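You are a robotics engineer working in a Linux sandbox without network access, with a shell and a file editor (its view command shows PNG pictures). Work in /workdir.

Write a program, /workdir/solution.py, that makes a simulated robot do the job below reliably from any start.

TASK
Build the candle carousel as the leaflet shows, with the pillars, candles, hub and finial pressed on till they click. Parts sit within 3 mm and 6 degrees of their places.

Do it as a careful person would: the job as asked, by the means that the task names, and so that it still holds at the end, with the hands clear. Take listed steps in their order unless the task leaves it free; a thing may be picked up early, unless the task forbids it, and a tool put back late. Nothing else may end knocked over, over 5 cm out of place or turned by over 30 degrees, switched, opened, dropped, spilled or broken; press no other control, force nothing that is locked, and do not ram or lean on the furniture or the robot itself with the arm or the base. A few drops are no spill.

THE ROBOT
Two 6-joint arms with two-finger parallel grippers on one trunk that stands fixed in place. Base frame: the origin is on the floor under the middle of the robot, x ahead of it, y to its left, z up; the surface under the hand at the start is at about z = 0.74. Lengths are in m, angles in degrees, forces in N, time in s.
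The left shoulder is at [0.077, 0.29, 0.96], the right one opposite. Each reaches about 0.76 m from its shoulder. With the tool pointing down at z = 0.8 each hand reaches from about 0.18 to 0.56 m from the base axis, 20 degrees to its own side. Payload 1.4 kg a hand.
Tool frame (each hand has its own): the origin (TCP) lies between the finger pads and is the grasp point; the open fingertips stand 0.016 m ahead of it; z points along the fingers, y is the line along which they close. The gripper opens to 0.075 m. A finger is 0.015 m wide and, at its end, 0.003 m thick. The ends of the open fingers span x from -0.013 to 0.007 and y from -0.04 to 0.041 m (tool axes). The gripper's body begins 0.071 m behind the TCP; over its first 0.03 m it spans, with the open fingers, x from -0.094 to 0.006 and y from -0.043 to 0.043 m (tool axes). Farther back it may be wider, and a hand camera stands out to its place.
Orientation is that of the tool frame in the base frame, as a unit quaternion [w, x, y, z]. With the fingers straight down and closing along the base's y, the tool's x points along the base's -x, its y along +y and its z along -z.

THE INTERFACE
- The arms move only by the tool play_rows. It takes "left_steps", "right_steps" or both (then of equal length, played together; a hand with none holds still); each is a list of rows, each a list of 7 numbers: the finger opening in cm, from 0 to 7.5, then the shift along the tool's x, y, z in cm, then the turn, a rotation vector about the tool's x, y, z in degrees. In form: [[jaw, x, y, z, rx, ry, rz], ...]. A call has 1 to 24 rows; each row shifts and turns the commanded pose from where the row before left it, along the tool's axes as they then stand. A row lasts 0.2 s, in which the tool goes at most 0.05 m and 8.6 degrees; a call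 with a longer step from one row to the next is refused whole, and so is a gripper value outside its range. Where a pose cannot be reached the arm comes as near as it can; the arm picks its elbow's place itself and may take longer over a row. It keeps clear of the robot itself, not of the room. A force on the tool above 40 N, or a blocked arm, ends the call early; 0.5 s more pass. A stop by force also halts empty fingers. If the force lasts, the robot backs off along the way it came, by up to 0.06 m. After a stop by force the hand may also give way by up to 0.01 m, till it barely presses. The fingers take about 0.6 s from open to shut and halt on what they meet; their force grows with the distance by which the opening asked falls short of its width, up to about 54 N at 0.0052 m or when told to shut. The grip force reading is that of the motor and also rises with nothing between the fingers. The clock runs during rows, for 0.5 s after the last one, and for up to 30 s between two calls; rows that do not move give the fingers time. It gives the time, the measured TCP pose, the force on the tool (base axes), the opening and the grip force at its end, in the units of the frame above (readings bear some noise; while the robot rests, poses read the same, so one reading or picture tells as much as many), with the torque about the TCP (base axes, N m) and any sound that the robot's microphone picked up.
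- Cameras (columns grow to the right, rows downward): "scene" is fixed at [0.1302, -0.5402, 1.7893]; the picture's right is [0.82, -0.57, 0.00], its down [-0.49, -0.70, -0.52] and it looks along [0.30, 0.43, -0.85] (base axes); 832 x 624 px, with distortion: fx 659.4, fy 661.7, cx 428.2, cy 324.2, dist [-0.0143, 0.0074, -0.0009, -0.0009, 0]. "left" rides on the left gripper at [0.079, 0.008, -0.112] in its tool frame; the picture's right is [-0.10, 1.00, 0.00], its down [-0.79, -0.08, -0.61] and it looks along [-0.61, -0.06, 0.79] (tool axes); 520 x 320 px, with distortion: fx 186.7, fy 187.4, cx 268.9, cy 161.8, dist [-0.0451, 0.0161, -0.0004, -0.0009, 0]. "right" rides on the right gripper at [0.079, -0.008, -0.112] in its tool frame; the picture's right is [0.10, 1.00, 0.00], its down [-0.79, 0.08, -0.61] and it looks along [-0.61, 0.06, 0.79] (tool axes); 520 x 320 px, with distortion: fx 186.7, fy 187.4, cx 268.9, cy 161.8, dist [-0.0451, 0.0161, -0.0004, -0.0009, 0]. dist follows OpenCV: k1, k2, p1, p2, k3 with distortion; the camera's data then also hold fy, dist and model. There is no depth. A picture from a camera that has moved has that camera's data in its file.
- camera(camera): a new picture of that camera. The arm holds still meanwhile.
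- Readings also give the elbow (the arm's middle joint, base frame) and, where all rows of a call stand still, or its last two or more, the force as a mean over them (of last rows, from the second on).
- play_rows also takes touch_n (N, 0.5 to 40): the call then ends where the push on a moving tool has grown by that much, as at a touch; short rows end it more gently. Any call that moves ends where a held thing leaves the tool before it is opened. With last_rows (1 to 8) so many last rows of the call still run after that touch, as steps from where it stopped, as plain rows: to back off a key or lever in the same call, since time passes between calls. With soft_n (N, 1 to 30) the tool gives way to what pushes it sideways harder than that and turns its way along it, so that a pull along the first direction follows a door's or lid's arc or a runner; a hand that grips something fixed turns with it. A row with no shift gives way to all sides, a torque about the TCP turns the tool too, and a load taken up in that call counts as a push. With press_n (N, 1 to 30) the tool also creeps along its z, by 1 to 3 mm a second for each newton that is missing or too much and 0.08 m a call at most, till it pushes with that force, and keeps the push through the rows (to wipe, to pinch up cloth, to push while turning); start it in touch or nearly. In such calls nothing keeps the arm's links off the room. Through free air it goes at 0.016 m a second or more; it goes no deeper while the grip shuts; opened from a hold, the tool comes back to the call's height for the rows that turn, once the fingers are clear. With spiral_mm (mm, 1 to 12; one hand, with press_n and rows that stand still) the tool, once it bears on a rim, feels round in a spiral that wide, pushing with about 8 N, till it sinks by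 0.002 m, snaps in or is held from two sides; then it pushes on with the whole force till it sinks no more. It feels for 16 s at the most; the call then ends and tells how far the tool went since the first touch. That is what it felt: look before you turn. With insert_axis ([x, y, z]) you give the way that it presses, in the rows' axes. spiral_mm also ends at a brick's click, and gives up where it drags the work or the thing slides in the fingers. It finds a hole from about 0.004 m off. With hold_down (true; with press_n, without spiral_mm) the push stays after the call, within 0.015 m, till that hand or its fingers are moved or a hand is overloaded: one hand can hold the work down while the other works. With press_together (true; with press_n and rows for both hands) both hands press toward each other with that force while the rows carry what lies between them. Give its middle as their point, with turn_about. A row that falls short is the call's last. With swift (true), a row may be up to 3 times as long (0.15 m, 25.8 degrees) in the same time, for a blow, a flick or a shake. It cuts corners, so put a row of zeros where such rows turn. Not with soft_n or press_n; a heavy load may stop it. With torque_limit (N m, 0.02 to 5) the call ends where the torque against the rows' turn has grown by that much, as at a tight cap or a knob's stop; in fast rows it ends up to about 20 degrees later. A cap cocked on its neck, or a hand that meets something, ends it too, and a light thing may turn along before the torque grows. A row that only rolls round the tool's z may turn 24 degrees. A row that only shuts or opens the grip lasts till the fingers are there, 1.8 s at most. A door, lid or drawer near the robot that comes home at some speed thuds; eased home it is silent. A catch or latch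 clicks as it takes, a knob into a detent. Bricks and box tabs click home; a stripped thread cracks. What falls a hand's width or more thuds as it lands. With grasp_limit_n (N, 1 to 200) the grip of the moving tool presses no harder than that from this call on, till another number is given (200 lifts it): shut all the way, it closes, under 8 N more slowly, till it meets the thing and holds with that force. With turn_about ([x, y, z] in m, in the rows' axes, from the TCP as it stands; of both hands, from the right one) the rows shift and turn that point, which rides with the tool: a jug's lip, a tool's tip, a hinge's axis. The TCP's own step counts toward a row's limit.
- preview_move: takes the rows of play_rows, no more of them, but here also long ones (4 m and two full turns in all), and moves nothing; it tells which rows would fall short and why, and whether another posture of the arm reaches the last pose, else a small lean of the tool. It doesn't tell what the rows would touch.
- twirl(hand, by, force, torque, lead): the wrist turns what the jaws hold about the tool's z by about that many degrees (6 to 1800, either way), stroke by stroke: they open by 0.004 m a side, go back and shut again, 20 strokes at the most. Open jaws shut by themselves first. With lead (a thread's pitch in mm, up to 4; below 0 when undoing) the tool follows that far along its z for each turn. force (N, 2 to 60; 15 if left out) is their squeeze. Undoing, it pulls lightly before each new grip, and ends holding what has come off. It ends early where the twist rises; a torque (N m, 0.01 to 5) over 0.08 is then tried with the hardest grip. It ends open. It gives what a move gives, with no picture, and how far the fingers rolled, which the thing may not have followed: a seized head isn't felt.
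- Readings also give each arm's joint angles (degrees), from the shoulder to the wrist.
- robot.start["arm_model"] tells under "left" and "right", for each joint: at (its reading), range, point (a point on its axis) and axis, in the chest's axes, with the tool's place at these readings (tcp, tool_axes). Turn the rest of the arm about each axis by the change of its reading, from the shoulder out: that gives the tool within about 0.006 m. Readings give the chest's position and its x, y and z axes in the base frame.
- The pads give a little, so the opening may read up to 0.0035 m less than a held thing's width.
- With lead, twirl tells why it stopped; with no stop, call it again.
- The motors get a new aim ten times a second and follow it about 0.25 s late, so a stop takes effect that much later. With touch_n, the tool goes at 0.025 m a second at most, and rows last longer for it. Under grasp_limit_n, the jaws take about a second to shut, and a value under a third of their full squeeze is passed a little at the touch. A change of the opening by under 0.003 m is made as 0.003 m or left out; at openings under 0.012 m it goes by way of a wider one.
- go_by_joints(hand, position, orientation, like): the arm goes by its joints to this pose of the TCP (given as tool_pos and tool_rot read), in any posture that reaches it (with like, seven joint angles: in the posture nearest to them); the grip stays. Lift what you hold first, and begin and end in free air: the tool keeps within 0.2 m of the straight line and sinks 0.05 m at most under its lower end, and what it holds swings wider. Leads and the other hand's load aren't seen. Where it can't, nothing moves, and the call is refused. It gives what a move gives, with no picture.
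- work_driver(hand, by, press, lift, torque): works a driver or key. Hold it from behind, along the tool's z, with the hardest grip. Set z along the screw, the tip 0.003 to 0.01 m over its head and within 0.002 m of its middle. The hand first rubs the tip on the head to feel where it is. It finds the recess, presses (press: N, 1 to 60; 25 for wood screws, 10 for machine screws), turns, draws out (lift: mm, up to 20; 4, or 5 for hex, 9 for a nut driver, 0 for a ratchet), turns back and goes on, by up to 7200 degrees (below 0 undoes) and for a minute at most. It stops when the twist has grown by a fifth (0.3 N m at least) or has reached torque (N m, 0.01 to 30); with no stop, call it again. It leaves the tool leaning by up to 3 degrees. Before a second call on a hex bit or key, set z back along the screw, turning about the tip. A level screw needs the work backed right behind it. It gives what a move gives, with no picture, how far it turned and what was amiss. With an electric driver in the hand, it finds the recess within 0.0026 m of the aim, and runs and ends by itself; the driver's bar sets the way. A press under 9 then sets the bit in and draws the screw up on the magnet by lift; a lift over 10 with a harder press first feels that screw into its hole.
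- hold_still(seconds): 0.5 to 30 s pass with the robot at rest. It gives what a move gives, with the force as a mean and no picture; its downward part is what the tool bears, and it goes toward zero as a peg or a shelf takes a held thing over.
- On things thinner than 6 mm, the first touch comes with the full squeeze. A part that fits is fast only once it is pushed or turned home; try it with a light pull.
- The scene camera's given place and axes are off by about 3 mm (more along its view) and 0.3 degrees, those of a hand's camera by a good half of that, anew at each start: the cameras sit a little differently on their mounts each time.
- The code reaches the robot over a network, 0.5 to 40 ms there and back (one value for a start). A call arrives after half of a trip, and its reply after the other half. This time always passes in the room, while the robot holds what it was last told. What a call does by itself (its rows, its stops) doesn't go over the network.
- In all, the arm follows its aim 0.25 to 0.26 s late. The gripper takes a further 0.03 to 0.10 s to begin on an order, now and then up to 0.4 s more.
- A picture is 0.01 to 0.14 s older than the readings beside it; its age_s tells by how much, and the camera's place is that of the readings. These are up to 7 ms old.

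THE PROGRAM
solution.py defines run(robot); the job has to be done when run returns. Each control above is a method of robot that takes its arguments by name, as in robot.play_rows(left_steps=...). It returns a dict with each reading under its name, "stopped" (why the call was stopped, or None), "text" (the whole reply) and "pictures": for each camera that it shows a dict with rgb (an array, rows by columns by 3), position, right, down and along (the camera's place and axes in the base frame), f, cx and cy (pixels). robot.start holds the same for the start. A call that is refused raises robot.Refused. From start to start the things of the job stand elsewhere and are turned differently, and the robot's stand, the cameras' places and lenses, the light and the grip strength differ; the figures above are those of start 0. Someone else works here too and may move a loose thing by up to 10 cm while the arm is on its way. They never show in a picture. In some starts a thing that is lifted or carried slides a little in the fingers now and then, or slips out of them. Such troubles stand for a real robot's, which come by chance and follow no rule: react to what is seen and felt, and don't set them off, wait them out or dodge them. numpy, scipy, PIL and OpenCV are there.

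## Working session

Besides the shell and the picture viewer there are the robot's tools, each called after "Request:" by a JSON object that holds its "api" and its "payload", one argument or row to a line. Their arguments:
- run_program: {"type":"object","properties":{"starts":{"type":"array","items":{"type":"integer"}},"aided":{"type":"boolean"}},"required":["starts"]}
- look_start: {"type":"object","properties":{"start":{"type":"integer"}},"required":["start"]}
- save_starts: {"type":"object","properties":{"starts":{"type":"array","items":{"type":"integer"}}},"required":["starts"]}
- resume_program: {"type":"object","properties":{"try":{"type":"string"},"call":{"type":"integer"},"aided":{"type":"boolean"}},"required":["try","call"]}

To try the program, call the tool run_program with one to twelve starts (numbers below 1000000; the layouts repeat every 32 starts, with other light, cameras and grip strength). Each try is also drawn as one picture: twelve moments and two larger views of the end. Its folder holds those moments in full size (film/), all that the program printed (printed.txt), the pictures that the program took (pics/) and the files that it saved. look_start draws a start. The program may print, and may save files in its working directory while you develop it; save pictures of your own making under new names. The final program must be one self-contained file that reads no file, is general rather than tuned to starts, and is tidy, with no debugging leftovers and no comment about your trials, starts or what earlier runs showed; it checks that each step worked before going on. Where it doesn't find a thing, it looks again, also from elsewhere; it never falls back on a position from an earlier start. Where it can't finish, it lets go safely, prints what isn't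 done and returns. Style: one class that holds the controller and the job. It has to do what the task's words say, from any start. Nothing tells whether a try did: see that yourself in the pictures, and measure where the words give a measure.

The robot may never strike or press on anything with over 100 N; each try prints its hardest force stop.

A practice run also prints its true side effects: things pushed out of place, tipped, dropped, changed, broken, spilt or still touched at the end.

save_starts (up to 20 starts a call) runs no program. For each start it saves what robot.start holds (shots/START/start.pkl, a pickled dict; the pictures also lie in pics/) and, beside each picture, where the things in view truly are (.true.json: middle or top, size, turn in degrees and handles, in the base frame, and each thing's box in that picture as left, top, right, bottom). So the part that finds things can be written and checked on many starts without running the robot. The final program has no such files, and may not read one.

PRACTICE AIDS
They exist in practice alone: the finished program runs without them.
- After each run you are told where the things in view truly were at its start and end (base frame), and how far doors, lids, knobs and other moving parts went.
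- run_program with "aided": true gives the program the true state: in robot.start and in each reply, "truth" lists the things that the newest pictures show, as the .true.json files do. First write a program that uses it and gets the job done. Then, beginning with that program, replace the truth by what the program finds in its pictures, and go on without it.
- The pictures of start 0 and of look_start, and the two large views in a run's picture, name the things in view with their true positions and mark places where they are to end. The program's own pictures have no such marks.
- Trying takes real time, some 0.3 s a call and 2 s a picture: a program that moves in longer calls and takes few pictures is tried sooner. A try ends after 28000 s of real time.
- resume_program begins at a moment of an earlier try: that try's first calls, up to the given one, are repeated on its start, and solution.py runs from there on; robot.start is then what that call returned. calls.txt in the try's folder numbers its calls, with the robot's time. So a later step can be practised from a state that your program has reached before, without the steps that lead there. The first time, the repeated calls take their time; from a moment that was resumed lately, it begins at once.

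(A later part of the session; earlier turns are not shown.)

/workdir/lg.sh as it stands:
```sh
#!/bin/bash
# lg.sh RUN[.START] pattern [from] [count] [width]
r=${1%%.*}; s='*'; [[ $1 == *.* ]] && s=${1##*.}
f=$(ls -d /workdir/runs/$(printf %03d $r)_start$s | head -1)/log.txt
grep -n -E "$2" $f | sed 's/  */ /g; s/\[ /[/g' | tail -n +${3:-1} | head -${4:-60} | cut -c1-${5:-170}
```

```bash
cd /workdir && cat src/g_find.py; sed -n 258,270p src/i_job.py
```

```text
    # ------------------------------------------------------------ finding things

    def note(self, *a): pass

    def measure_table(self, view):
        """Widen the table's known bounds to where the picture shows its top."""
        x, y = np.mgrid[0.1:1.1:0.005, -0.8:0.95:0.005]
        grid = np.stack([x, y, np.full_like(x, TABLE_Z)], -1)
        pixels = project(view, grid)
        green = (sample(SHARES[colour_codes(view), TABLE], pixels) > 0.95) & in_picture(view, pixels)
        inner = grid[green & (green.sum(0) > 20) & (green.sum(1) > 20)[:, None]][:, :2]
        self.table = np.array([np.vstack([self.table[:1], inner]).min(0), np.vstack([self.table[1:], inner]).max(0)])
        return view

    def perches(self, kind):
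        """Whether things of this kind may lie on top of others."""
        return kind in PERCHING or kind in self.fallen

    def suppose(self, thing, T, holder=None):
        """Take a loose thing to be about there: in a holder, on the bare table, or perched on something."""
        if holder is not None:
            if holder.shape is None:
                return self.assume(thing, T, holder, 2.5 * IN_HAND, apply(inv(T), holder.T[:3, 3]))
            return self.assume(thing, T, holder, spread(0.5, 2, 0.3, 5), TIPS.get(thing.kind, np.zeros(3)))
        if self.perches(thing.kind) and self.gaps(thing, T).min() < 6 * MM:
            return self.assume(thing, T, None, spread(6, 8, 5))
        flat = thing.kind in FLAT and tilt_of(T) < DEG
        self.assume(thing, T, None, spread(6, 0, 0, 8) if flat else spread(6, 1.5, 0.5, 8))

    def gaps(self, thing, T):
        """How far points of a thing in this pose are from the other things."""
        points = apply(T, SURFACES[thing.kind][0])
        return np.min([np.ones(len(points))] + [
            distance(other.shape, apply(inv(other.T), points)) for other in self.things if other is not thing
            and np.linalg.norm(other.T[:3, 3] - T[:3, 3]) < 2 * (other.shape.radius + thing.shape.radius)], 0)

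    def topples(self, thing, T):
        """Whether nothing would keep a thing in this pose."""
        points = apply(T, SURFACES[thing.kind][0])
        borne = points[np.minimum(points[:, 2] - TABLE_Z, self.gaps(thing, T)) < 8 * MM] - apply(T, thing.shape.centre)
        return not len(borne) or (borne @ about(Z, ALL_ROUND)[:, 0].T).max(0).min() < -10 * MM

    def sight(self, canvas, T, holder, size):
        """Fit the probe to the picture from this pose on, and tell how well a patch of that size bears it out."""
        probe = self.probe
        self.suppose(probe, T, holder)
        share, count = agreement(self.fit(canvas.view, [probe], [probe], (4, 3, 2, 1.5))[0])
        (gain,), (seen,), (area,), hits = *colour_fit(canvas, probe.kind, probe.T[None]), share * count
        self.tried.append((probe.kind, share, count, gain / area, gain/max(seen,size,1), area, holder is not None, probe.T))
        middle = apply(probe.T, probe.shape.centre)[:2]
        if (middle < self.table[0] - 20 * MM).any() or middle[1] > self.table[1, 1] + 20 * MM:
            return Sighting()
        if count < 12 or gain < (0.05 * seen if holder else max(0.25 * seen, 0.2 * area)):
            return Sighting()
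        share += 0.6 * max(gain / max(area, size) - 0.45, 0)
        if holder is None:
            share *= (1 - 2 * (self.gaps(probe, probe.T) < -2.5 * MM).mean()) * (1 - 0.3 * self.topples(probe, probe.T))
        return Sighting(max(share, 0) ** 2 * gain, share, probe.T, holder, size, hits)

    def best_sighting(self, canvas, poses, holder, size):
        """The best that can be made of some guessed poses."""
        kind, best, tried = self.probe.kind, Sighting(), []
        gains, _, areas = colour_fit(canvas, kind, np.array(poses))
        for k in np.argsort(-gains):
            poor = gains[k] < max((0.05 if holder else 0.2) * areas[k], 0.7 * gains.max())
            if poor or len(tried) >= 10 or best.share > 1.05 and kind not in self.fallen:
                break
            if not any(alike(kind, poses[k], other) for other in tried):
                best = max(best, self.sight(canvas, poses[k], holder, size))
                tried += [poses[k], self.probe.T]
        if best.share < 0.3:
            return best
        rivals = [best.T @ spin(turn * DEG) for turn in TURNS.get(kind, ())]
        if kind == "vane" and kind in self.fallen and holder is None and canvas.view.camera is not self.scene:
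            rivals.append(turned_over(best.T))
        return max([best] + [self.sight(canvas, rival, holder, size) for rival in rivals])

    def sockets(self, kind, ignored=None):
        """The free holes for things of a kind in the holders that they come in."""
        places = [Place(holder, at, SOCKET_DEPTHS[kind]) for name, at in SOCKETS.get(kind, []) for holder in self.things
                  if holder.kind == name]
        taken = [thing.T[:3, 3] for thing in self.things if thing.parent is not None and thing is not ignored]
        return [place for place in places if all(np.linalg.norm(place.T[:3, 3] - point) > 8 * MM for point in taken)]

    def sightings(self, canvas, kind):
        """Things of one kind that a picture shows, in holders and lying about, as long as more turn up."""
        self.probe.kind, self.probe.shape, fresh = kind, SHAPES[kind], True
        sockets = [([place.T], place.host, 0) for place in self.sockets(kind)]
        sockets += [([seat.T], seat.host, 0) for seat in self.vacant(kind) if seat in self.served]
        rests = RESTS[kind] + FALLS.get(kind, []) * (kind in self.fallen)
        while fresh:
            fresh, patches = False, ((guesses(canvas, kind, rests, self.perches(kind), blob, self.rng), None, len(blob))
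                                     for blob in blobs(canvas, kind))
            for batches in (sockets, patches):
                least = 0.7 if kind in PERCHING else 0.6
                for one in sorted((self.best_sighting(canvas, *batch) for batch in batches), key=lambda s: -s.share):
                    if one.share > least and self.sight(canvas, one.T, one.holder, one.size).share > least:
                        fresh = batches is patches
                        paint(canvas, [self.probe])
                        yield one

    def check_built(self, view):
        """Notice when a picture shows that the rotor has spun or that a built-in part has left its seat."""
        built = [thing for thing in self.built() if thing.parent is thing.seat.host]
        if not built or not shows(view, self.first("base"), 0.4):
            return
        rotor, hub = self.first("turntable"), self.first("hub")
        for kinds in (POKES, ("tree",) if hub.seat else ()):
            marks, before = [thing for thing in built if thing.kind in kinds], rotor.anchor
            share, count = agreement(view.cache["found"], *marks) if marks else (1, 0)
            if count > 15 and share < 0.35:
                self.jostle(rotor)
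                self.find_spin(view, rotor, math.pi, 0.3 * count + 5, None if kinds is POKES else marks)
                if kinds is not POKES:
                    hub.anchor = inv(rotor.anchor) @ before @ hub.anchor
                self.align(view)
        for thing in built:
            share, count = agreement(view.cache["found"], thing)
            caged = thing.kind in ("tree", "pillar") and self.first("yoke").seat
            if count > 25 and share < 0.2 and len(self.riders(thing)) == 1 and not caged:
                others = [other for other in self.things if other is not thing] + self.robot_parts
                (gain,), _, (area,) = colour_fit(make_canvas(view, others, self.table), thing.kind, thing.T[None])
                self.note("GONE?", thing.kind, "%.2f/%d %.2f" % (share, count, gain / area), thing.T[:3, 3] / MM)
                if gain < -0.3 * area:
                    self.lose(thing)

    def resettle(self, view, thing, sighting):
        """Take a thing, with what is built onto it, to be where it has been sighted."""
        if not alike(thing.kind, sighting.T, thing.T):
            self.restless.add(thing)
            self.rates.pop(thing, None)
        self.suppose(thing, nearest_turn(sighting.T, thing.T, SYMMETRY.get(thing.kind)), sighting.holder)
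        self.homes.add((thing.kind, round(thing.anchor[0, 3], 2)))
        self.learn(*self.fit(view, [thing], [thing], (2, 1.5))[1])
        for part in self.built() if thing.kind == "base" else ():
            self.pin(part, part.seat)
        for printed in self.loose() if thing.kind == "leaflet" else ():
            behind, beside, _ = apply(inv(thing.T), printed.T[:3, 3])
            if behind > 0.02 and abs(beside) < 0.23:
                self.things.remove(printed)

    def review(self, view, suspect=None):
        """Search a picture for what is missing or not where it should be, and for a suspect that may have fallen."""
        self.check_built(view)
        suspect = suspect if suspect and suspect.kind in self.fallen else None
        shares = {o.thing: agreement([o]) for o in view.cache.get("found", ())}
        doubted = {thing: share for thing, (share, count) in shares.items()
                   if thing in self.loose() and count >= 12 and (share < 0.6 or thing is suspect)}
        if not doubted and len(self.things) == len(self.kit):
            return
        self.things = [thing for thing in self.things if thing not in doubted]
        canvas = make_canvas(view, self.things + self.robot_parts, self.table)
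        for kind in KIT:
            unsure = []
            for thing in (thing for thing in doubted if thing.kind == kind):
                (gain,), (seen,), (area,) = colour_fit(canvas, kind, thing.T[None])
                self.note("DOUBT", kind, "%.2f/%d" % shares[thing], "%.2f %.2f" % (gain / area, seen / area), thing.T[:3, 3] / MM)
                if seen < 0.3 * area and gain > -0.15 * area:
                    self.things.append(thing)
                    paint(canvas, [thing])
                elif gain > -0.15 * area:
                    unsure.append(thing)
            missing = [thing for thing in self.kit if thing.kind == kind and thing not in self.things + unsure]
            sightings = self.sightings(canvas, kind)
            while missing + unsure and (sighting := next(sightings, None)):
                middle = apply(sighting.T, SHAPES[kind].centre)
                near = [one for one in unsure if np.linalg.norm(apply(one.T, one.shape.centre) - middle) < 30 * MM]
                for thing in (near or missing or sorted(unsure, key=doubted.get) * bool(sighting.share > 0.9))[:1]:
                    self.note("SIGHT", kind, "%.2f" % sighting.share, "was %.2f" % doubted[thing] if thing in doubted else "new", sighting.T[:3, 3] / MM, bool(sighting.holder), gap(thing.T, sighting.T)[:3] / MM if thing in doubted else "")
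                    better = thing in missing or sighting.share > doubted[thing] + 0.3
                    if better or not alike(kind, sighting.T, thing.T):
                        self.resettle(view, thing, sighting)
                    thing.seat = next((seat for seat in self.vacant(kind) if seat.host is sighting.holder
                                       and np.linalg.norm(gap(seat.T, thing.T)[:3]) < seat.depth - 3 * MM), None)
                    self.things.append(thing)
                    (missing if thing in missing else unsure).remove(thing)
            self.things += unsure
            paint(canvas, unsure)

    def watch(self):
        """Measure how fast those vanes turn that keep moving by themselves."""
        before, seen, rates = {vane: vane.T for vane in self.adrift()}, self.time, {}
        if before:
            self.pause(4 if self.surveyed else 0.5)
            view, most = self.picture(), 3 * (self.time - seen)
            for vane, T in before.items():
                self.pick(view, vane, crept(vane.anchor, np.r_[0, np.arange(-most, most, 1.2)] * DEG), 3)
                rates[vane] = yaw_of(vane.T @ inv(T)) / (self.time - seen)
        self.rates = {vane: rate for vane, rate in rates.items() if abs(rate) > 0.8 * DEG}
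        self.restless = set(self.rates)

    def straying(self, T, angle):
        """For what share of its way a vane that creeps round so far is off the table or out of the hands' reach."""
        points = crept(T, np.linspace(0, angle, 16))[:, :2, 3]
        reach = np.min([np.linalg.norm(points - arm.foot[:2], axis=1) for arm in self.arms], 0)
        return np.mean((reach > 0.71) | ((points < self.table[0]) | (points > self.table[1])).any(1))

    def loose(self, kind=None):
        """The known things, of some kind or of all, that are neither built in nor held."""
        return [thing for thing in self.things if kind in (None, thing.kind) and thing.seat is None
                and all(thing is not arm.load for arm in self.arms)]

    def vantage(self, arm, point, distance, floor=0.0, along=Z):
        """A clear pose above some height from which the arm's camera sees a point, best along a line."""
        count, camera = 1500, arm.camera.local
        tools = pose(R=hand_axes(self.rng.uniform(-math.pi, math.pi, count), self.rng.uniform(-0.4, 1.1, count)))
        aims = tools[:, :3, :3] @ camera[:3, :3] @ unit(np.array([0, -0.35, 1]))
        lengths = distance * self.rng.uniform(0.8, 1.5, count)
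        tools[:, :3, 3] = point - lengths[:, None] * aims - tools[:, :3, :3] @ camera[:3, 3]
        q, slack = joints_for(arm, tools)
        costs = 5 * lengths - 2 * np.abs(aims @ along) + 0.5 * np.abs(q - arm.joints) @ LEVERS
        balls, solids = hand_balls(arm.jaw), self.solids()
        screens = [(thing.shape, thing.T) for thing in self.things + self.robot_parts
                   if thing.parent is not arm.hand]
        for k in np.argsort(costs):
            if (slack[k] > 8 * DEG and apply(tools[k], balls[:, :3])[:, 2].min() > floor
                    and self.room(arm, q[k:k + 1], balls, solids)[0] > 25 * MM
                    and cast(screens, point - lengths[k] * aims[k], aims[k:k + 1])[0][0] > 0.8 * lengths[k]):
                return tools[k]
        raise Trouble(f"the {arm.name} camera cannot see there")

    def survey(self):
        """Find the kit with the fixed camera, then with the hands' cameras, which also sets the arms right."""
        self.surveyed = True
        for arm in self.arms:
            self.park(arm)
        self.review(self.measure_table(self.look()))
        for arm in self.arms:
            for x, y in SURVEY:
                point = np.array([self.table[0, 0] + x, -SIDE[arm.name] * y, TABLE_Z])
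                self.travel(arm, self.vantage(arm, point, 0.36, 0.97))
                self.review(self.look(arm))
            self.park(arm)
        for kind in KIT:
            if kind in ("leaflet", "base") or kind in SEATS:
                self.search(kind, 6 if kind != "base" else 20)
        self.setbacks = 0

    def search(self, kind, views):
        """Look for the missing things of a kind near where they were last, and from elsewhere."""
        for count in range(views):
            missing = [thing for thing in self.kit if thing.kind == kind and thing not in self.things]
            if not missing:
                return
            point = np.r_[self.rng.uniform(self.table[0] + 0.05, np.minimum(self.table[1], 0.8) - 0.08), TABLE_Z]
            if missing[0].T[2, 3] > 0 and count % 3 != 2 and count < 9:
                point[:2] = missing[0].T[:2, 3] + self.rng.normal(0, 0.015 * count, 2)
            arm = self.arms[int(point[1] < self.rng.uniform(-0.1, 0.15))]
            self.note("SEARCH", kind, point / MM, arm.name)
            try:
                self.engage(arm, WIDE)
                self.travel(arm, self.vantage(arm, point, *((0.25, 0.86) if kind in PERCHING else (0.36, 0.97))))
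                self.review(self.look(arm))
            except Trouble:
                self.review(self.look())
        self.setbacks += views // 5
            self.travel(arm, self.carrying(arm, raised(expected, 25 * MM), near))
            self.loosen(arm.load, IN_HAND)
            steady = self.check_load(arm, self.picture(arm))
            self.review(self.look())
            if steady and self.stays(mouths[0], expected, 8 * MM):
                break
        clicked = False
        if place.host is None:
            self.glide(arm, self.carrying(arm, raised(place.T, 4 * MM), near), 0.006)
            self.play(arm, line(arm.command, self.bear(arm, self.carrying(arm, place.T, near), 1), 0.003))
        else:
            for mouth in mouths:
                self.enter(arm, mouth, near, place.depth - 2.7 * MM, 12 if place in self.seats[arm.load.kind] else 6)
```

```bash
cd /workdir && ./lg.sh 64.213 'TROUBLE|MOVE|SEARCH|search|STEP' 0 80 220; ./lg.sh 64.208 'TROUBLE|MOVE|CATCH|WAIT|creep|RATE|rate' 0 40 220
```

```text
3:[0] STEP survey
51:[52] STEP survey
70:[102] SEARCH tree [300.4 144.1 740. ] left
72:[106] SEARCH tree [205.8 -65.6 740. ] right
79:[117] SEARCH tree [245.4 -222.7 740. ] right
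83:[124] SEARCH tree [531.8 -507.3 740. ] right
89:[129] SEARCH tree [296.9 178.9 740. ] left
91:[140] SEARCH tree [629.8 -359.5 740. ] right
95:[149] STEP turntable
99:[149] MOVE vane right cost 9.4 from [595.6 118.4 751.5] to table [421. -437.9 752.3] grip [8. 0. 5.4] [-0.6 0.4 -0.7] askew [-0. -0.9 -0.5]
120:[184] STEP turntable
131:[184] STEP turntable
140:[184] MOVE finial left cost 8.3 from [180.5 -4.5 747.7] to table [259.8 492.1 747.8] grip [0. 0. 20.] [0.9 0. -0.3] [0. 1. 0.]
158:[254] STEP turntable
161:[254] MOVE turntable right cost 0.5 from [241.2 -521.5 739.8] to base [375.3 0.7 744.4] grip [0. 0. 100.] [-0.5 0. -0.9] [0. 1. 0.]
186:[297] STEP tree
188:[297] MOVE tree right cost 1.4 from [255.2 -301.7 744.6] to turntable [381.2 -32.6 769.8] grip [0. 0. 37.] [-0.6 0. -0.8] [0. 1. 0.]
216:[344] STEP tree
225:[363] STEP tree
228:[363] MOVE tree right cost 2.7 from [157.5 -371.8 745.8] to turntable [346.4 -17.4 769. ] grip [0. 0. 37.] [0.8 0. -0.6] [0. 1. 0.]
235:[384] TROUBLE the jaws missed the tree
238:[384] STEP tree
240:[384] SEARCH tree [157.5 -371.8 740. ] right
242:[389] SEARCH tree [131.5 -376.9 740. ] right
244:[392] SEARCH tree [289.4 -214.2 740. ] right
248:[396] SEARCH tree [222.8 -326.3 740. ] right
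253:[400] SEARCH tree [137. -395.9 740. ] right
256:[405] SEARCH tree [503. -265.2 740. ] right
260:[411] SEARCH tree [109.7 -401.5 740. ] right
262:[416] SEARCH tree [199.7 -400.1 740. ] right
264:[420] SEARCH tree [531.2 -404.3 740. ] right
269:[426] SEARCH tree [668.2 -351.1 740. ] right
274:[433] STEP tree
277:[433] MOVE tree right cost 0.9 from [162.1 -361.1 747. ] to turntable [346.9 -16.9 769.5] grip [0. 0. 37.] [0.8 0. -0.6] [0. 1. 0.]
284:[448] TROUBLE the jaws missed the tree
287:[448] STEP tree
289:[448] SEARCH tree [162.1 -361.1 740. ] right
293:[453] SEARCH tree [153.4 -364.2 740. ] right
297:[456] SEARCH tree [708.7 -71.5 740. ] right
299:[461] SEARCH tree [157.6 -425. 740. ] right
301:[466] SEARCH tree [105.3 -417. 740. ] right
303:[469] SEARCH tree [482.1 439.5 740. ] left
306:[477] SEARCH tree [-8.6 -298. 740. ] right
308:[482] SEARCH tree [99.9 -415.2 740. ] right
311:[486] SEARCH tree [545.4 503.5 740. ] left
314:[494] SEARCH tree [553.1 227.9 740. ] left
320:[498] STEP tree
322:[498] SEARCH tree [162.1 -361.1 740. ] right
324:[510] SEARCH tree [189.9 -346.7 740. ] right
327:[513] SEARCH tree [308.4 67.3 740. ] left
330:[522] SEARCH tree [204.3 -353.7 740. ] right
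332:[531] SEARCH tree [129.6 -406.9 740. ] right
334:[534] SEARCH tree [436.7 -91.7 740. ] right
336:[540] SEARCH tree [85.1 -358.3 740. ] right
339:[545] SEARCH tree [147.2 -255.8 740. ] right
345:[548] SEARCH tree [652.2 -635.3 740. ] right
347:[554] SEARCH tree [543.6 -579.7 740. ] right
353:[556] STEP tree
355:[556] SEARCH tree [162.1 -361.1 740. ] right
357:[563] SEARCH tree [159.3 -341.3 740. ] right
359:[565] SEARCH tree [279.9 35.7 740. ] right
365:[574] STEP tree
367:[574] MOVE tree right cost 10.8 from [157.1 -354.9 754.8] to table [423. -191.1 755.3] grip [0. 0. 30.] [-0.5 -0.9 -0. ] askew turns 0.026 [0.9 -0.5 0. ]
389:[618] STEP tree
392:[618] MOVE tree right cost 3.2 from [417.2 -190.1 755.2] to turntable [374.4 35. 769.3] grip [0. 0. 24.] [-0.8 0. -0.6] [0. 1. 0.]
419:[665] STEP tree
422:[665] MOVE tree right cost 12.0 from [165.7 -274.5 748.8] to table [423. -191.1 755.3] grip [0. 0. 45.] [0.9 -0.3 -0.3] askew turns 0.026 [0.4 0.9 0.2]
430:[696] TROUBLE the jaws missed the tree
433:[696] STEP tree
435:[696] SEARCH tree [165.7 -274.6 740. ] right
437:[701] SEARCH tree [146.3 -285.6 740. ] right
439:[703] SEARCH tree [260.8 372.6 740. ] left
441:[711] SEARCH tree [194.8 -273.5 740. ] right
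444:[718] SEARCH tree [130.9 -290.6 740. ] right
450:[722] SEARCH tree [251.8 30.3 740. ] left
452:[733] SEARCH tree [267.2 -336.5 740. ] right
454:[744] SEARCH tree [18.8 -241.6 740. ] right
457:[751] SEARCH tree [359.2 -568.6 740. ] right
460:[756] SEARCH tree [568.5 -202.9 740. ] right
466:[764] STEP tree
72:[63] MOVE turntable right cost 1.3 from [440.9 -475.7 741.3] to base [541.8 17.8 744.3] grip [0. 0. 165.] [0.6 0. -0.8] [0. 1. 0.]
104:[103] MOVE tree left cost 1.0 from [321.3 -165.9 739.8] to turntable [508.1 23. 767.9] grip [0. 0. 37.] [0.8 0. -0.6] [0. 1. 0.]
165:[158] MOVE tree right cost 1.4 from [364.4 -1.5 739.6] to turntable [553.7 -14.1 769.3] grip [0. 0. 37.] [0.8 0. -0.6] [0. 1. 0.]
199:[205] MOVE tree left cost 1.7 from [326.9 -108.2 739.5] to turntable [563.9 42.5 769.8] grip [0. 0. 24.] [0.8 0. -0.6] [0. 1. 0.]
252:[267] MOVE pillar left cost 2.0 from [482.2 -180.6 749. ] to base [614.2 24.3 746.5] grip [0. 0. 85.] [0.8 0. -0.6] [0. 1. 0.]
277:[315] MOVE pillar right cost 0.6 from [482.2 -285.8 749.4] to base [511. -48.8 747.2] grip [0. 0. 85.] [0.6 0. -0.8] [0. 1. 0.]
303:[376] MOVE pillar left cost 1.1 from [482.8 -233.7 749.2] to base [499.5 77.6 746.8] grip [0. 0. 85.] [0.9 0. -0.5] [0. 1. 0.]
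329:[432] MOVE candle right cost 1.2 from [427.7 -286.4 746.1] to base [598.4 -62.5 759.2] grip [0. 0. 45.] [0.6 0. -0.8] [0. 1. 0.]
359:[506] MOVE candle left cost 0.8 from [429.2 -183.2 745.8] to base [582.7 106.9 759. ] grip [0. 0. 45.] [0.6 0. -0.8] [0. 1. 0.]
385:[562] MOVE candle right cost 0.6 from [428.9 -235. 745.8] to base [443.7 8.8 759.5] grip [0. 0. 45.] [0.5 0. -0.9] [0. 1. 0.]
410:[619] MOVE yoke right cost 5.1 from [629.6 -361.1 739.9] to base [541.9 18.2 887.7] grip [0. 0. 19.] [0.7 0.2 -0.6] [-0.3 1. 0. ]
435:[663] MOVE hub left cost 1.2 from [366.2 75. 739.4] to turntable [541.6 18. 930.4] grip [0. 0. 20.] [0.6 0. -0.8] [0. 1. 0.]
464:[713] MOVE vane left cost 1.8 from [360.5 340. 764.3] to hub [560. 14.5 959.9] grip [34. 0. 5.4] [0.8 0. -0.6] [0. 1. 0.]
489:[756] MOVE vane left cost -0.2 from [382.7 192. 764.9] to hub [548.7 -0.1 959.9] grip [24. 0. 5.4] [0.8 0. -0.6] [0. 1. 0.]
523:[811] MOVE vane left cost 4.2 from [530.7 213.9 764.8] to hub [560. 13.4 959.8] grip [24. 0. 5.4] [0.8 0. -0.6] [0. 1. 0.]
552:[864] MOVE vane left cost 16.0 from [592.2 410.3 751. ] to table [383.1 513. 752.3] grip [8. 0. 5.4] [0.2 0. -1. ] [0. 1. 0.]
586:[955] MOVE vane left cost 4.2 from [381.1 508.6 753. ] to hub [557.9 9.8 959.5] grip [24. 0. 5.4] [0.6 0.2 -0.7] askew turns [0. 1. 0.3]
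596:[976] TROUBLE out of the left arm's reach
602:[978] TROUBLE out of the left arm's reach
615:[990] MOVE vane left cost 12.5 from [585.5 359.2 752.4] to table [470.9 439.5 752.3] grip [8. 0. 5.4] [0.3 -0. -0.9] [-0. -1. 0.]
642:[1057] MOVE vane left cost 2.7 from [468. 438.8 752.7] to hub [525.5 26.2 959.4] grip [24. 0. 5.4] [-0.5 0.2 -0.8] askew turns [-0. -1. -0.3]
681:[1128] MOVE vane left cost 19.5 from [420.6 519.1 751.3] to table [562.5 473.5 752.3] grip [8. 0. 5.4] [0. 0.5 -0.9] askew [0. 0.9 0.5]
699:[1162] MOVE vane left cost 19.1 from [381.8 413.1 752.7] to table [607.9 475.7 752.3] grip [8. 0. 5.4] [0.2 0. -1. ] [0. 1. 0.]
716:[1194] MOVE vane left cost 11.7 from [600.9 473.4 752.8] to table [599. 517.9 752.3] grip [8. 0. 5.4] [-0.2 0. -1. ] [-0. -1. 0.]
751:[1272] MOVE vane left cost 2.7 from [594.7 514.6 752.2] to hub [534.6 33.1 959.8] grip [24. 0. 5.4] [-0.6 0.2 -0.7] askew turns [-0. -1. -0.3]
802:[1378] TROUBLE the hands cannot get at the vane
810:[1378] TROUBLE the hands cannot get at the vane
818:[1378] TROUBLE the hands cannot get at the vane
826:[1378] TROUBLE the hands cannot get at the vane
834:[1378] TROUBLE the hands cannot get at the vane
842:[1378] TROUBLE the hands cannot get at the vane
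850:[1378] TROUBLE the hands cannot get at the vane
858:[1378] TROUBLE the hands cannot get at the vane
866:[1378] TROUBLE the hands cannot get at the vane
874:[1378] TROUBLE the hands cannot get at the vane
882:[1378] TROUBLE the hands cannot get at the vane
```

```bash
cd /workdir && sed -n 1,72p runs/064_start208/log.txt | cut -c1-230; ls runs/064_start208 | head -30
```

```text
[0] CHECKPOINT c0 call 0 real 0 robot 0
[0]    STEP survey
[0] LOOK 1 scene moved [0. 0. 0. 0. 0. 0.] 0.00s 
[0]    SIGHT leaflet 0.97 new [782.9 -94.7 741. ] False 
[0]    SIGHT base 0.78 new [541.7  16.7 740. ] False 
[0]    SIGHT tray 0.65 new [446.2 275.2 740. ] False 
[0]    SIGHT rack 0.76 new [ 427.7 -232.1  740. ] False 
[0]    SIGHT yoke 1.19 new [ 630.  -360.4  740. ] False 
[0]    SIGHT turntable 1.22 new [ 440.8 -475.6  741.3] False 
[0]    SIGHT block 1.03 new [ 424.4 -420.3  740. ] False 
[0]    SIGHT hub 1.19 new [367.4  73.9 739.5] False 
[0]    SIGHT vane 1.18 new [531.3 212.  764.3] True 
[0]    SIGHT vane 0.77 new [382.7 190.4 764.3] True 
[0]    SIGHT vane 0.72 new [361.4 338.8 764.3] True 
[0]    SIGHT vane 1.17 new [421.6 512.8 752.8] False 
[0]    SIGHT vane 1.14 new [782.1 243.6 752. ] False 
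[0]    SIGHT vane 1.12 new [592.4 406.1 753.3] False 
[0]    SIGHT tree 1.11 new [ 321.6 -165.8  739.7] False 
[0]    SIGHT tree 0.92 new [364.8  -2.5 739.8] False 
[0]    pick vane [0. 0. 0. 0. 0. 0.] 3 0 46
[0]    pick vane [33.9  5.8  0.  -0.   0.  15.6] 3 50 53
[0]    pick vane [0. 0. 0. 0. 0. 0.] 3 0 44
[17] LOOK 3 scene moved [-0.3 -1.6 -0.8  0.1 -0.   0. ] 1.35s 
[17]    SIGHT pillar 0.85 new [ 482.7 -284.4  750. ] True 
[17]    SIGHT pillar 0.81 new [ 482.8 -232.5  750. ] True 
[17]    SIGHT pillar 0.80 new [ 482.9 -180.4  750. ] True 
[17]    SIGHT candle 0.80 new [ 427.9 -180.4  746. ] True 
[17]    SIGHT candle 0.77 new [ 427.8 -232.4  746. ] True 
[17]    SIGHT tree 1.05 new [ 327.7 -108.5  739.7] False 
[23] LOOK 4 left moved [ 8.8 -5.1 -8.8  1.5  3.1 -2.2] 3.20s 
[23]    DOUBT vane 0.49/13 0.17 0.20 [592.5 406.4 753.5]
[26] LOOK 5 left moved [ 1.1  2.  -3.3  0.4  0.4 -0.2] 1.60s 
[29] LOOK 6 left moved [-0.8  1.1  0.4 -0.1 -0.1 -0.3] 1.11s tray 0.41/284 vane 0.18/22 vane 0.02/84 vane 0.00/66
[29]    DOUBT tray 0.41/284 0.43 0.67 [446.2 275.6 740. ]
[29]    SIGHT tray 0.81 was 0.41 [443.7 292.4 740. ] False [-2.5 16.9  0. ]
[29]    DOUBT vane 0.18/22 0.23 0.43 [380.4 207.6 764.2]
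[29]    DOUBT vane 0.02/84 0.90 0.98 [358.6 355.7 764.3]
[29]    DOUBT vane 0.00/66 -0.33 1.00 [421.6 513.4 752.7]
[29]    DOUBT vane 0.00/13 0.22 0.63 [592.5 406.5 753.5]
[29]    SIGHT vane 1.21 was 0.02 [358.5 355.5 764.3] True [-0.1 -0.2  0.1]
[29]    SIGHT vane 0.85 was 0.18 [380.3 206.9 764.4] True [-0.1 -0.7  0.1]
[29]    SIGHT vane 1.25 was 0.00 [418.6 535.4 751.9] False [-2.9 22.1 -0.8]
[29]    SIGHT vane 1.25 was 0.00 [591.4 426.9 751.7] False [-1.1 20.4 -1.8]
[36] LOOK 7 left moved [-2.6 -0.3  0.8 -1.2  1.5 -0.5] 2.09s vane 0.00/86 vane 0.16/42
[36]    DOUBT vane 0.00/86 -0.53 0.95 [529.  229.7 764.3]
[36]    DOUBT vane 0.16/42 0.21 0.70 [423.2 529.9 751.6]
[36]    SIGHT vane 1.09 was 0.16 [419.9 520.  751.8] False [-3.3 -9.9  0.2]
[36]    SIGHT vane 0.75 was 0.00 [538.  211.6 760.6] False [  8.9 -18.1  -3.7]
[44] LOOK 8 right moved [ 9.6 -4.7 -3.1 -0.8  0.6  1.4] 4.63s tray 0.42/282 vane 0.47/70 vane 0.42/71
[44]    DOUBT tray 0.42/282 0.62 1.00 [443.8 292.3 740. ]
[44]    SIGHT tray 0.86 was 0.42 [446.1 277.4 740. ] False [  2.4 -14.9   0. ]
[44]    DOUBT vane 0.47/70 0.49 0.97 [361.3 340.1 764.2]
[44]    DOUBT vane 0.42/71 0.43 0.96 [383.4 191.6 764.2]
[44]    SIGHT vane 1.14 was 0.42 [383.2 192.4 764.3] True [-0.2  0.8  0.1]
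[44]    SIGHT vane 1.14 was 0.47 [361.  340.8 764.4] True [-0.4  0.7  0.2]
[44]    SIGHT finial 0.99 new [375.6 -64.6 747.8] False 
[51] LOOK 9 right moved [ 2.9 -1.5 -1.3 -0.5  0.3 -0.1] 3.83s 
[51]    SIGHT candle 0.99 new [ 427.8 -284.9  746. ] True 
[55] LOOK 10 right moved [ 3.5  6.6 -0.1  0.9 -0.3 -0.1] 1.12s 
[60] LOOK 11 right moved [-0.9  0.  -0.9 -0.1 -0.3 -0.4] 2.03s 

[63] CHECKPOINT c25 call 25 real 95 robot 26
[63]    STEP turntable
[63] LOOK 12 scene moved [ 0.7 -1.6 -0.6  0.1  0.   0. ] 2.94s vane 0.04/53
[63]    DOUBT vane 0.04/53 -0.64 1.00 [865.1 465.3 752. ]
[63]    SIGHT vane 1.24 was 0.04 [906.5 401.7 751.3] False [ 41.4 -63.6  -0.7]
[63]    pick vane [0. 0. 0. 0. 0. 0.] 3 0 38
[63]    pick vane [0. 0. 0. 0. 0. 0.] 3 0 42
[63]    pick vane [0. 0. 0. 0. 0. 0.] 3 0 52
[63]    pick vane [0. 0. 0. 0. 0. 0.] 3 0 50
[63]    MOVE turntable right cost 1.3 from [ 440.9 -475.7  741.3] to base [541.8  17.8 744.3] grip [  0.   0. 165.] [ 0.6  0.  -0.8]    [0. 1. 0.]
c0.ck
c1001.ck
c1004.ck
c1007.ck
c126.ck
c170.ck
c202.ck
c240.ck
c25.ck
c276.ck
c335.ck
c372.ck
c416.ck
c459.ck
c488.ck
c521.ck
c549.ck
c557.ck
c56.ck
c607.ck
c630.ck
c643.ck
c654.ck
c667.ck
c669.ck
c701.ck
c711.ck
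c759.ck
c768.ck
c793.ck
```

```bash
cd /workdir && cat src/f_control.py
```

```text
from e_body import *
# ---------------------------------------------------------------- the controller and the job

TOUCHING = np.array([20, 20, 7.5])     # force readings that the joints' friction does not explain
MOST_LEAD = 0.228                    # of the command over the tool, beyond which the arm counts as blocked
SHUTTING = 6.0                       # seconds in which wide jaws come down and close gently on a vane
POKE, REGRIP = 60 * DEG, 4.0     # the rotor's turn by one poke, and the cost of gripping anew
SURVEY = ((0.22, 0.12), (0.1, 0.1), (0.12, 0.44), (0.36, 0.42))     # from the table's near edge and to the side
KIT = {"leaflet": 1, "base": 1, "tray": 1, "rack": 1, "yoke": 1, "turntable": 1, "block": 1, "hub": 1, "pillar": 3,
       "candle": 3, "vane": 6, "tree": 3, "finial": 1}


class Trouble(Exception):
    """A step that did not work as planned."""


@dataclass(eq=False)
class Arm:
    name: str
    foot: np.ndarray
    hand: Frame                 # anchored at the reading
    camera: Frame
    fingers: list
    command: np.ndarray
    jaw: float = WIDE
    opening: float = WIDE
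    joints: np.ndarray = None
    force: np.ndarray = None
    load: Frame = None
    wish: Place = None          # where the load is to go


@dataclass(order=True)
class Sighting:
    """A pose that a picture suggests for a thing, with the share of its edges that are seen there."""
    merit: float = 0
    share: float = 0
    T: np.ndarray = field(default=None, compare=False)
    holder: Frame = field(default=None, compare=False)
    size: int = field(default=0, compare=False)
    hits: float = field(default=0, compare=False)


@dataclass
class Station:
    """A place for a part after a turn of the rotor, with the cost and the tool's pose there by arm and grip."""
    place: Place
    turn: float
    penalty: float
    costs: np.ndarray
    tools: np.ndarray


@dataclass(eq=False)
class Move:
    """One carry of a part to a place, after a turn of the rotor, or a touch with a fingertip.

    `hold` is the tool's pose: for a carry in the part's frame, for a touch in the room.
    """
    cost: float = np.inf
    part: Frame = None
    arm: Arm = None
    grip: Grip = None
    hold: np.ndarray = None
    place: Place = None
    turn: float = 0.0

    def __lt__(self, other):
        return self.cost < other.cost


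class Carousel:
    """Finds the kit's parts, builds the carousel from them and checks each step."""

    def __init__(self, robot):
        self.robot = robot
        self.state, self.covariance, self.used = np.zeros(330), np.zeros((330, 330)), 0
        self.things, self.robot_parts, self.snaps, self.pops = [], [], 0, 0
        self.arms = [self.make_arm(name, robot.start) for name in HANDS]
        self.scene = self.track(Frame(camera_pose(robot.start["pictures"]["scene"])), spread(3, 0.3, 4))
        self.casts = {name: table_colour(picture["rgb"]) for name, picture in robot.start["pictures"].items()}
        self.kit = [Frame(pose(), None, kind, SHAPES[kind]) for kind, count in KIT.items() for _ in range(count)]
        self.table, self.rng = np.array([(0.35, -0.5), (0.8, 0.6)]), np.random.default_rng(0)
        self.tried = []
        self.probe, self.fallen, self.restless, self.served, self.homes = Frame(pose()), set(), set(), set(), set()
        self.pressings, self.patience, self.setbacks, self.attempt, self.failures = {}, 40, 0, pose(), []
        self.surveyed, self.inspected, self.time, self.rates = False, False, robot.start["t"], {}
        self.seats = {kind: [Place(self.first(host), at, depth, force) for at in poses]
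                      for kind, (host, poses, depth, force) in SEATS.items()}
        self.read(robot.start)

    def first(self, kind):
        return next(thing for thing in self.kit if thing.kind == kind)

    def riders(self, thing):
        """The thing and the known things that move with it."""
        return [rider for rider in self.things if any(frame is thing for frame, _, _ in lineage(rider))]

    def other(self, arm):
        return self.arms[1 - self.arms.index(arm)]

    def make_arm(self, name, start):
        reading = tool_pose(start, name)
        hand = self.track(Frame(reading), ARM_SPREAD)
        hand.error[6:10] = SAG
        camera = self.track(Frame(inv(reading) @ camera_pose(start["pictures"][name]), hand), spread(1.8, 0.2))
        fingers = [Frame(pose(), hand, "finger", shape) for shape in FINGER_SHAPES]
        self.robot_parts += fingers + [Frame(pose(), hand, "palm", PALM_SHAPE)]
        foot = np.add(start["chest position"], start["arm_model"][name]["point"][0])
        return Arm(name, foot, hand, camera, fingers, reading)

    # ------------------------------------------------------------ the joint estimate

    def track(self, frame, deviations):
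        """Let the frame's error start afresh at zero with these standard deviations."""
        if not len(frame.rows):
            frame.rows = np.arange(self.used, self.used + len(deviations))
            frame.error, frame.basis = self.state[self.used:self.used + len(deviations)], np.eye(6, len(deviations))
            self.used += len(deviations)
        frame.error[:] = self.covariance[frame.rows] = self.covariance[:, frame.rows] = 0
        self.loosen(frame, deviations)
        return frame

    def loosen(self, frame, deviations):
        self.covariance[frame.rows, frame.rows] += deviations ** 2

    def assume(self, thing, T, parent, deviations, pivot=None):
        """Take the thing to have pose T and to move with that parent; it may be turned about its pivot."""
        thing.parent, thing.anchor = parent, T if parent is None else inv(parent.T) @ T
        self.track(thing, deviations)
        thing.basis[:3, 3:] = skew(thing.anchor[:3, :3] @ (thing.shape.centre if pivot is None else pivot))

    def doubt(self, frame):
        """Standard deviations of the frame's pose in its parent."""
        return np.sqrt(np.diag(frame.basis @ self.covariance[np.ix_(frame.rows, frame.rows)] @ frame.basis.T))

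    def fit(self, view, wanted, free, reaches, prior=None):
        """Move the free frames till the wanted things' outlines lie on the picture's edges.

        Returns the outlines, and the rows and information with which `learn` narrows the covariance.
        """
        rows = np.concatenate([frame.rows for frame in free])
        prior = self.state.copy() if prior is None else prior
        spread_of, found, information = self.covariance[np.ix_(rows, rows)], [], np.zeros((len(rows), len(rows)))
        for stage, reach in enumerate(reaches):
            if stage % 2 == 0:
                found = outlines(view, wanted, self.things + self.robot_parts, reach=reach)
            for _ in range(2 if found else 0):
                rates, offsets, trust = edge_equations(found, free, reach)
                drift = (self.state - prior)[rows]
                offsets = offsets + rates @ drift
                for scale in (reach, 0.5 * reach, max(0.6, 0.3 * reach)):
                    weight = trust / (1 + ((offsets - rates @ drift) / scale) ** 2) ** 2 / max(1, reach / 2) ** 2
                    information = rates.T @ (rates * weight[:, None])
                    gain = np.linalg.solve(np.eye(len(rows)) + information @ spread_of, rates.T @ (weight * offsets))
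                    drift = spread_of @ gain
                self.state[:] = prior + self.covariance[:, rows] @ gain
        for outline in found:
            match(outline, 1.5)
        return found, (rows, information)

    def learn(self, rows, information):
        columns = self.covariance[:, rows]
        self.covariance -= columns @ np.linalg.solve(np.eye(len(rows)) + information @ columns[rows],
                                                     information) @ columns.T
        self.covariance = (self.covariance + self.covariance.T) / 2

    # ------------------------------------------------------------ moving

    def read(self, reply):
        """Take over the time and the readings of both arms."""
        self.rates = {vane: rate for vane, rate in self.rates.items() if vane in self.adrift()}
        self.creep(reply["t"] - self.time)
        self.time = reply["t"]
        for arm in self.arms:
            joints = np.delete(reply[arm.name + "_joint angles"], 2) * DEG
            if arm.joints is not None:
                rows, kept = arm.hand.rows[-6:], math.exp(-np.linalg.norm(joints - arm.joints) / (25 * DEG))
                self.state[rows] *= kept
                self.covariance[rows] *= kept
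                self.covariance[:, rows] *= kept
                self.covariance[rows, rows] += (1 - kept ** 2) * SLACK ** 2
            arm.joints, arm.opening, arm.force = joints, reply[arm.name + "_opening"], reply[arm.name + "_ft_force"]
            arm.hand.anchor, arm.hand.basis = tool_pose(reply, arm.name), error_basis(arm, joints)
            for finger, sign in zip(arm.fingers, (1, -1)):
                finger.anchor = pose(sign * arm.opening / 2 * Y)

    def adrift(self):
        """The vanes on the table that have moved lately and may go on creeping."""
        return [vane for vane in self.loose("vane") if vane in self.restless and not vane.parent]

    def creep(self, seconds):
        """Take the creeping vanes to go on for so long."""
        for vane, rate in self.rates.items():
            vane.anchor = crept(vane.anchor, rate * seconds)

    def play(self, arm, targets, firm=False, **options):
        """Command the tool through these poses, one row each where they are near enough.

        Tells whether the arm could follow; a stop by force is a trouble unless the move is meant to be firm.
        """
        targets = [T for start, end in zip([arm.command, *targets], targets) for T in line(start, end, 0.048)]
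        for first in range(0, len(targets), 24):
            rows, command = [], arm.command
            for T in targets[first:first + 24]:
                step = inv(command) @ T
                row = np.r_[100 * arm.jaw, 100 * step[:3, 3], rotvec(step[:3, :3]) / DEG].round(2)
                command = command @ pose(row[1:4] / 100, rot(row[4:] * DEG))
                rows.append(row.tolist())
            try:
                reply = self.robot.play_rows(**{arm.name + "_steps": rows}, **options)
            except self.robot.Refused as refusal:
                raise Trouble(f"a move was refused: {refusal}") from refusal
            self.read(reply)
            heard = "".join(reply["text"].split("heard:")[1:])
            self.snaps += heard.count("snap") + heard.count("click")
            self.pops += heard.count("pop")
            held_up = reply["stopped"] or "out of reach" in reply["text"]
            arm.command = arm.hand.anchor if held_up else command
            if arm.load and arm.opening < EMPTY:
                raise Trouble(f"the {arm.load.kind} slipped out")
            if reply["stopped"] and not firm:
                raise Trouble(f"the {arm.name} arm was stopped")
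            if held_up:
                return False
        return True

    def pause(self, seconds):
        self.read(self.robot.hold_still(seconds=seconds))

    def glide(self, arm, goal, stride=0.012, **options):
        """Move the tool straight to a true pose."""
        return self.play(arm, line(arm.command, reading_for(arm, goal), stride), **options)

    def set_jaw(self, arm, jaw, **options):
        arm.jaw = min(jaw, WIDE)
        self.play(arm, [arm.command], firm=True, **options)

    def settle(self, arm, goal, across, along):
        """Creep to a true pose despite friction, unless something is in the way."""
        for _ in range(6):
            miss = gap(arm.hand.T, goal)
            if np.linalg.norm(miss[:2]) < across and abs(miss[2]) < along or (np.abs(arm.force) > TOUCHING).any():
                break
            self.play(arm, line(arm.command, nudged(arm.command, miss * (1, 1, 0.8, 0.5, 0.5, 0.5)), 0.006))

    def rotor(self):
        """The built-in things that turn with the turntable."""
        return [thing for thing in self.riders(self.first("turntable")) if thing.seat]

    def turning(self, turn):
        """The motion of the rotor when it is turned so far."""
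        axle = self.seats["turntable"][0].T
        return axle @ spin(turn) @ inv(axle)

    def solids(self, ignored=None, turn=0.0):
        """What an arm has to keep clear of, also as it would stand after a turn of the rotor."""
        rotor, motion = self.rotor() if turn else (), self.turning(turn)
        return [(TRUNK, pose())] + [(thing.shape, motion @ thing.T if thing in rotor else thing.T)
                                    for thing in self.things if thing is not ignored]

    def room(self, arm, q, balls, solids):
        """The arm's clearance from the solids and from the other arm in each of these postures."""
        other = self.other(arm)
        centres, radii = body_balls(arm, q, balls)
        theirs, their_radii = body_balls(other, other.joints[None], BULK)
        ours, our_radii = body_balls(arm, q, BULK)
        apart = np.linalg.norm(ours[:, :, None] - theirs[0], axis=-1) - our_radii[:, None] - their_radii
        return np.minimum(clearance(centres, radii, solids), apart.min((1, 2)))

    def route(self, arm, goal):
        """A clear way to a true pose, as postures with their clearances."""
        balls = np.vstack([hand_balls(arm.opening), load_balls(arm.load)]) if arm.load else hand_balls(arm.jaw)
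        solids, start = self.solids(arm.load), arm.hand.T
        (first, last), (_, slack) = joints_for(arm, np.array([start, goal]))
        if slack < -3 * DEG:
            raise Trouble(f"out of the {arm.name} arm's reach")
        ends = self.room(arm, np.array([first, last]), balls, solids)
        for batch, plans in enumerate(via_postures(arm, start, goal, self.rng)):
            paths = [posture_path(arm, [first, *vias, last]) for vias in plans]
            rooms = np.split(self.room(arm, np.vstack([q for q, _ in paths]), balls, solids),
                             np.cumsum([len(q) for q, _ in paths])[:-1])
            options = []
            for (q, travelled), room in zip(paths, rooms):
                away = np.maximum(np.array([travelled, travelled[-1] - travelled]) - 0.06, 0)
                needed = (np.minimum(ends - 2 * MM, 0.8 * ends)[:, None] + 0.15 * away).min(0)
                if (room >= np.minimum(needed, (14 - batch) * MM)).all():
                    tight = max((np.minimum(needed, 28 * MM) - room).max(), 0) / MM
                    options.append(((np.diff(travelled) / stride_for(room[1:])).sum() + 2 * tight, q, travelled, room))
            if options:
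                return min(options, key=lambda option: option[0])[1:]
        raise Trouble(f"no clear way for the {arm.name} arm")

    def travel(self, arm, goal):
        """Move to a true pose around whatever stands in the way, slowly where there is little room."""
        for _ in range(3):
            q, travelled, room = self.route(arm, goal)
            stride = np.minimum(stride_for(room), 0.012 + 0.4 * np.minimum(travelled, travelled[-1] - travelled))
            clock = np.r_[0, np.cumsum(np.diff(travelled) / np.minimum(stride[1:], stride[:-1]))]
            ticks = np.linspace(0, clock[-1], math.ceil(clock[-1] + 0.01) + 1)[1:]
            q = np.stack([np.interp(ticks, clock, column) for column in q.T], 1)
            if self.play(arm, list(reading_for(arm, linkage(arm, q)[2]))):
                lag = gap(arm.command, arm.hand.anchor)
                if np.linalg.norm(lag[:3]) > 25 * MM:
                    self.glide(arm, raised(arm.hand.T, HOVER), firm=True)
                    raise Trouble(f"the {arm.name} arm has met something")
                arm.command = nudged(arm.command, lag * (0.3, 0.3, 0.45, 0.3, 0.3, 0.3))
                return
            if np.linalg.norm(gap(arm.hand.T, goal) * (1, 1, 1, 0.1, 0.1, 0.1)) < 15 * MM:
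                return
        raise Trouble(f"the {arm.name} arm falls short")

    def park(self, arm):
        if np.abs(arm.joints - PARKED).max() > 10 * DEG:
            self.travel(arm, linkage(arm, PARKED)[2])

    # ------------------------------------------------------------ looking

    def picture(self, arm=None):
        name, camera = (arm.name, arm.camera) if arm else ("scene", self.scene)
        return make_view(self.robot.camera(camera=name)["pictures"][name], camera, self.casts[name])

    def look(self, arm=None):
        return self.align(self.picture(arm))

    def align(self, view):
        """Bring the estimate into line with a picture."""
        arm, prior = next((arm for arm in self.arms if arm.camera is view.camera), None), self.state.copy()
        wanted = self.things + (arm.fingers if arm and not arm.load else [])
        free = list({frame: 0 for end in wanted + [view.camera] for frame, _, _ in lineage(end) if len(frame.rows)})
        for thing in self.things:
            self.loosen(thing, spread(4, 0, 0, 2) if thing in self.adrift() else spread(0.1, 0.05, 0.03))
        unsure = self.doubt(arm.hand)[3:].max() / DEG if arm else 0
        if unsure > 0.6:
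            fixed = [thing for thing in wanted if thing.parent is not arm.hand and thing not in self.adrift()]
            turn = best_turn(view, outlines(view, fixed, self.things + self.robot_parts, 6, 8), min(6, 2.5 * unsure))
            nudge = gap(arm.hand.T, view.T @ pose(R=rot(turn)) @ inv(arm.camera.local))
            pull = self.covariance[:, arm.hand.rows] @ arm.hand.basis.T
            self.state += pull @ np.linalg.solve(arm.hand.basis @ pull[arm.hand.rows], nudge)
        found, evidence = self.fit(view, wanted, free, (6, 4, 3, 2, 1.5) if unsure > 0.6 else (4, 3, 2, 1.5), prior)
        self.learn(*evidence)
        view.cache["found"] = found
        return view

    def pick(self, view, thing, anchors, bias=0, marks=None):
        """Give a thing the anchor at which a picture shows most edges of the marks, by default of all that it bears."""
        merits = []
        for thing.anchor in anchors:
            found = outlines(view, marks or self.riders(thing), self.things + self.robot_parts)
            for outline in found:
                match(outline, 2)
            merits.append(sum((o.trust * np.exp(-(o.offsets / 2.5) ** 2) - 0.3).sum() for o in found))
        merits[0] += bias
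        thing.anchor = anchors[np.argmax(merits)]
        self.note("pick", thing.kind, gap(anchors[0], thing.anchor) / np.repeat([MM, DEG], 3), bias, int(max(merits) - merits[0]), int(max(merits) - np.median(merits)))

    def find_spin(self, view, thing, most, bias=0, marks=None):
        """Spin a thing by the angle up to `most` that fits a picture best."""
        self.pick(view, thing, thing.anchor @ spin(np.r_[0, np.arange(-most, most + 0.01, 3 * DEG)]), bias, marks)
        self.loosen(thing, spread(0, 0, 0, 3))
```

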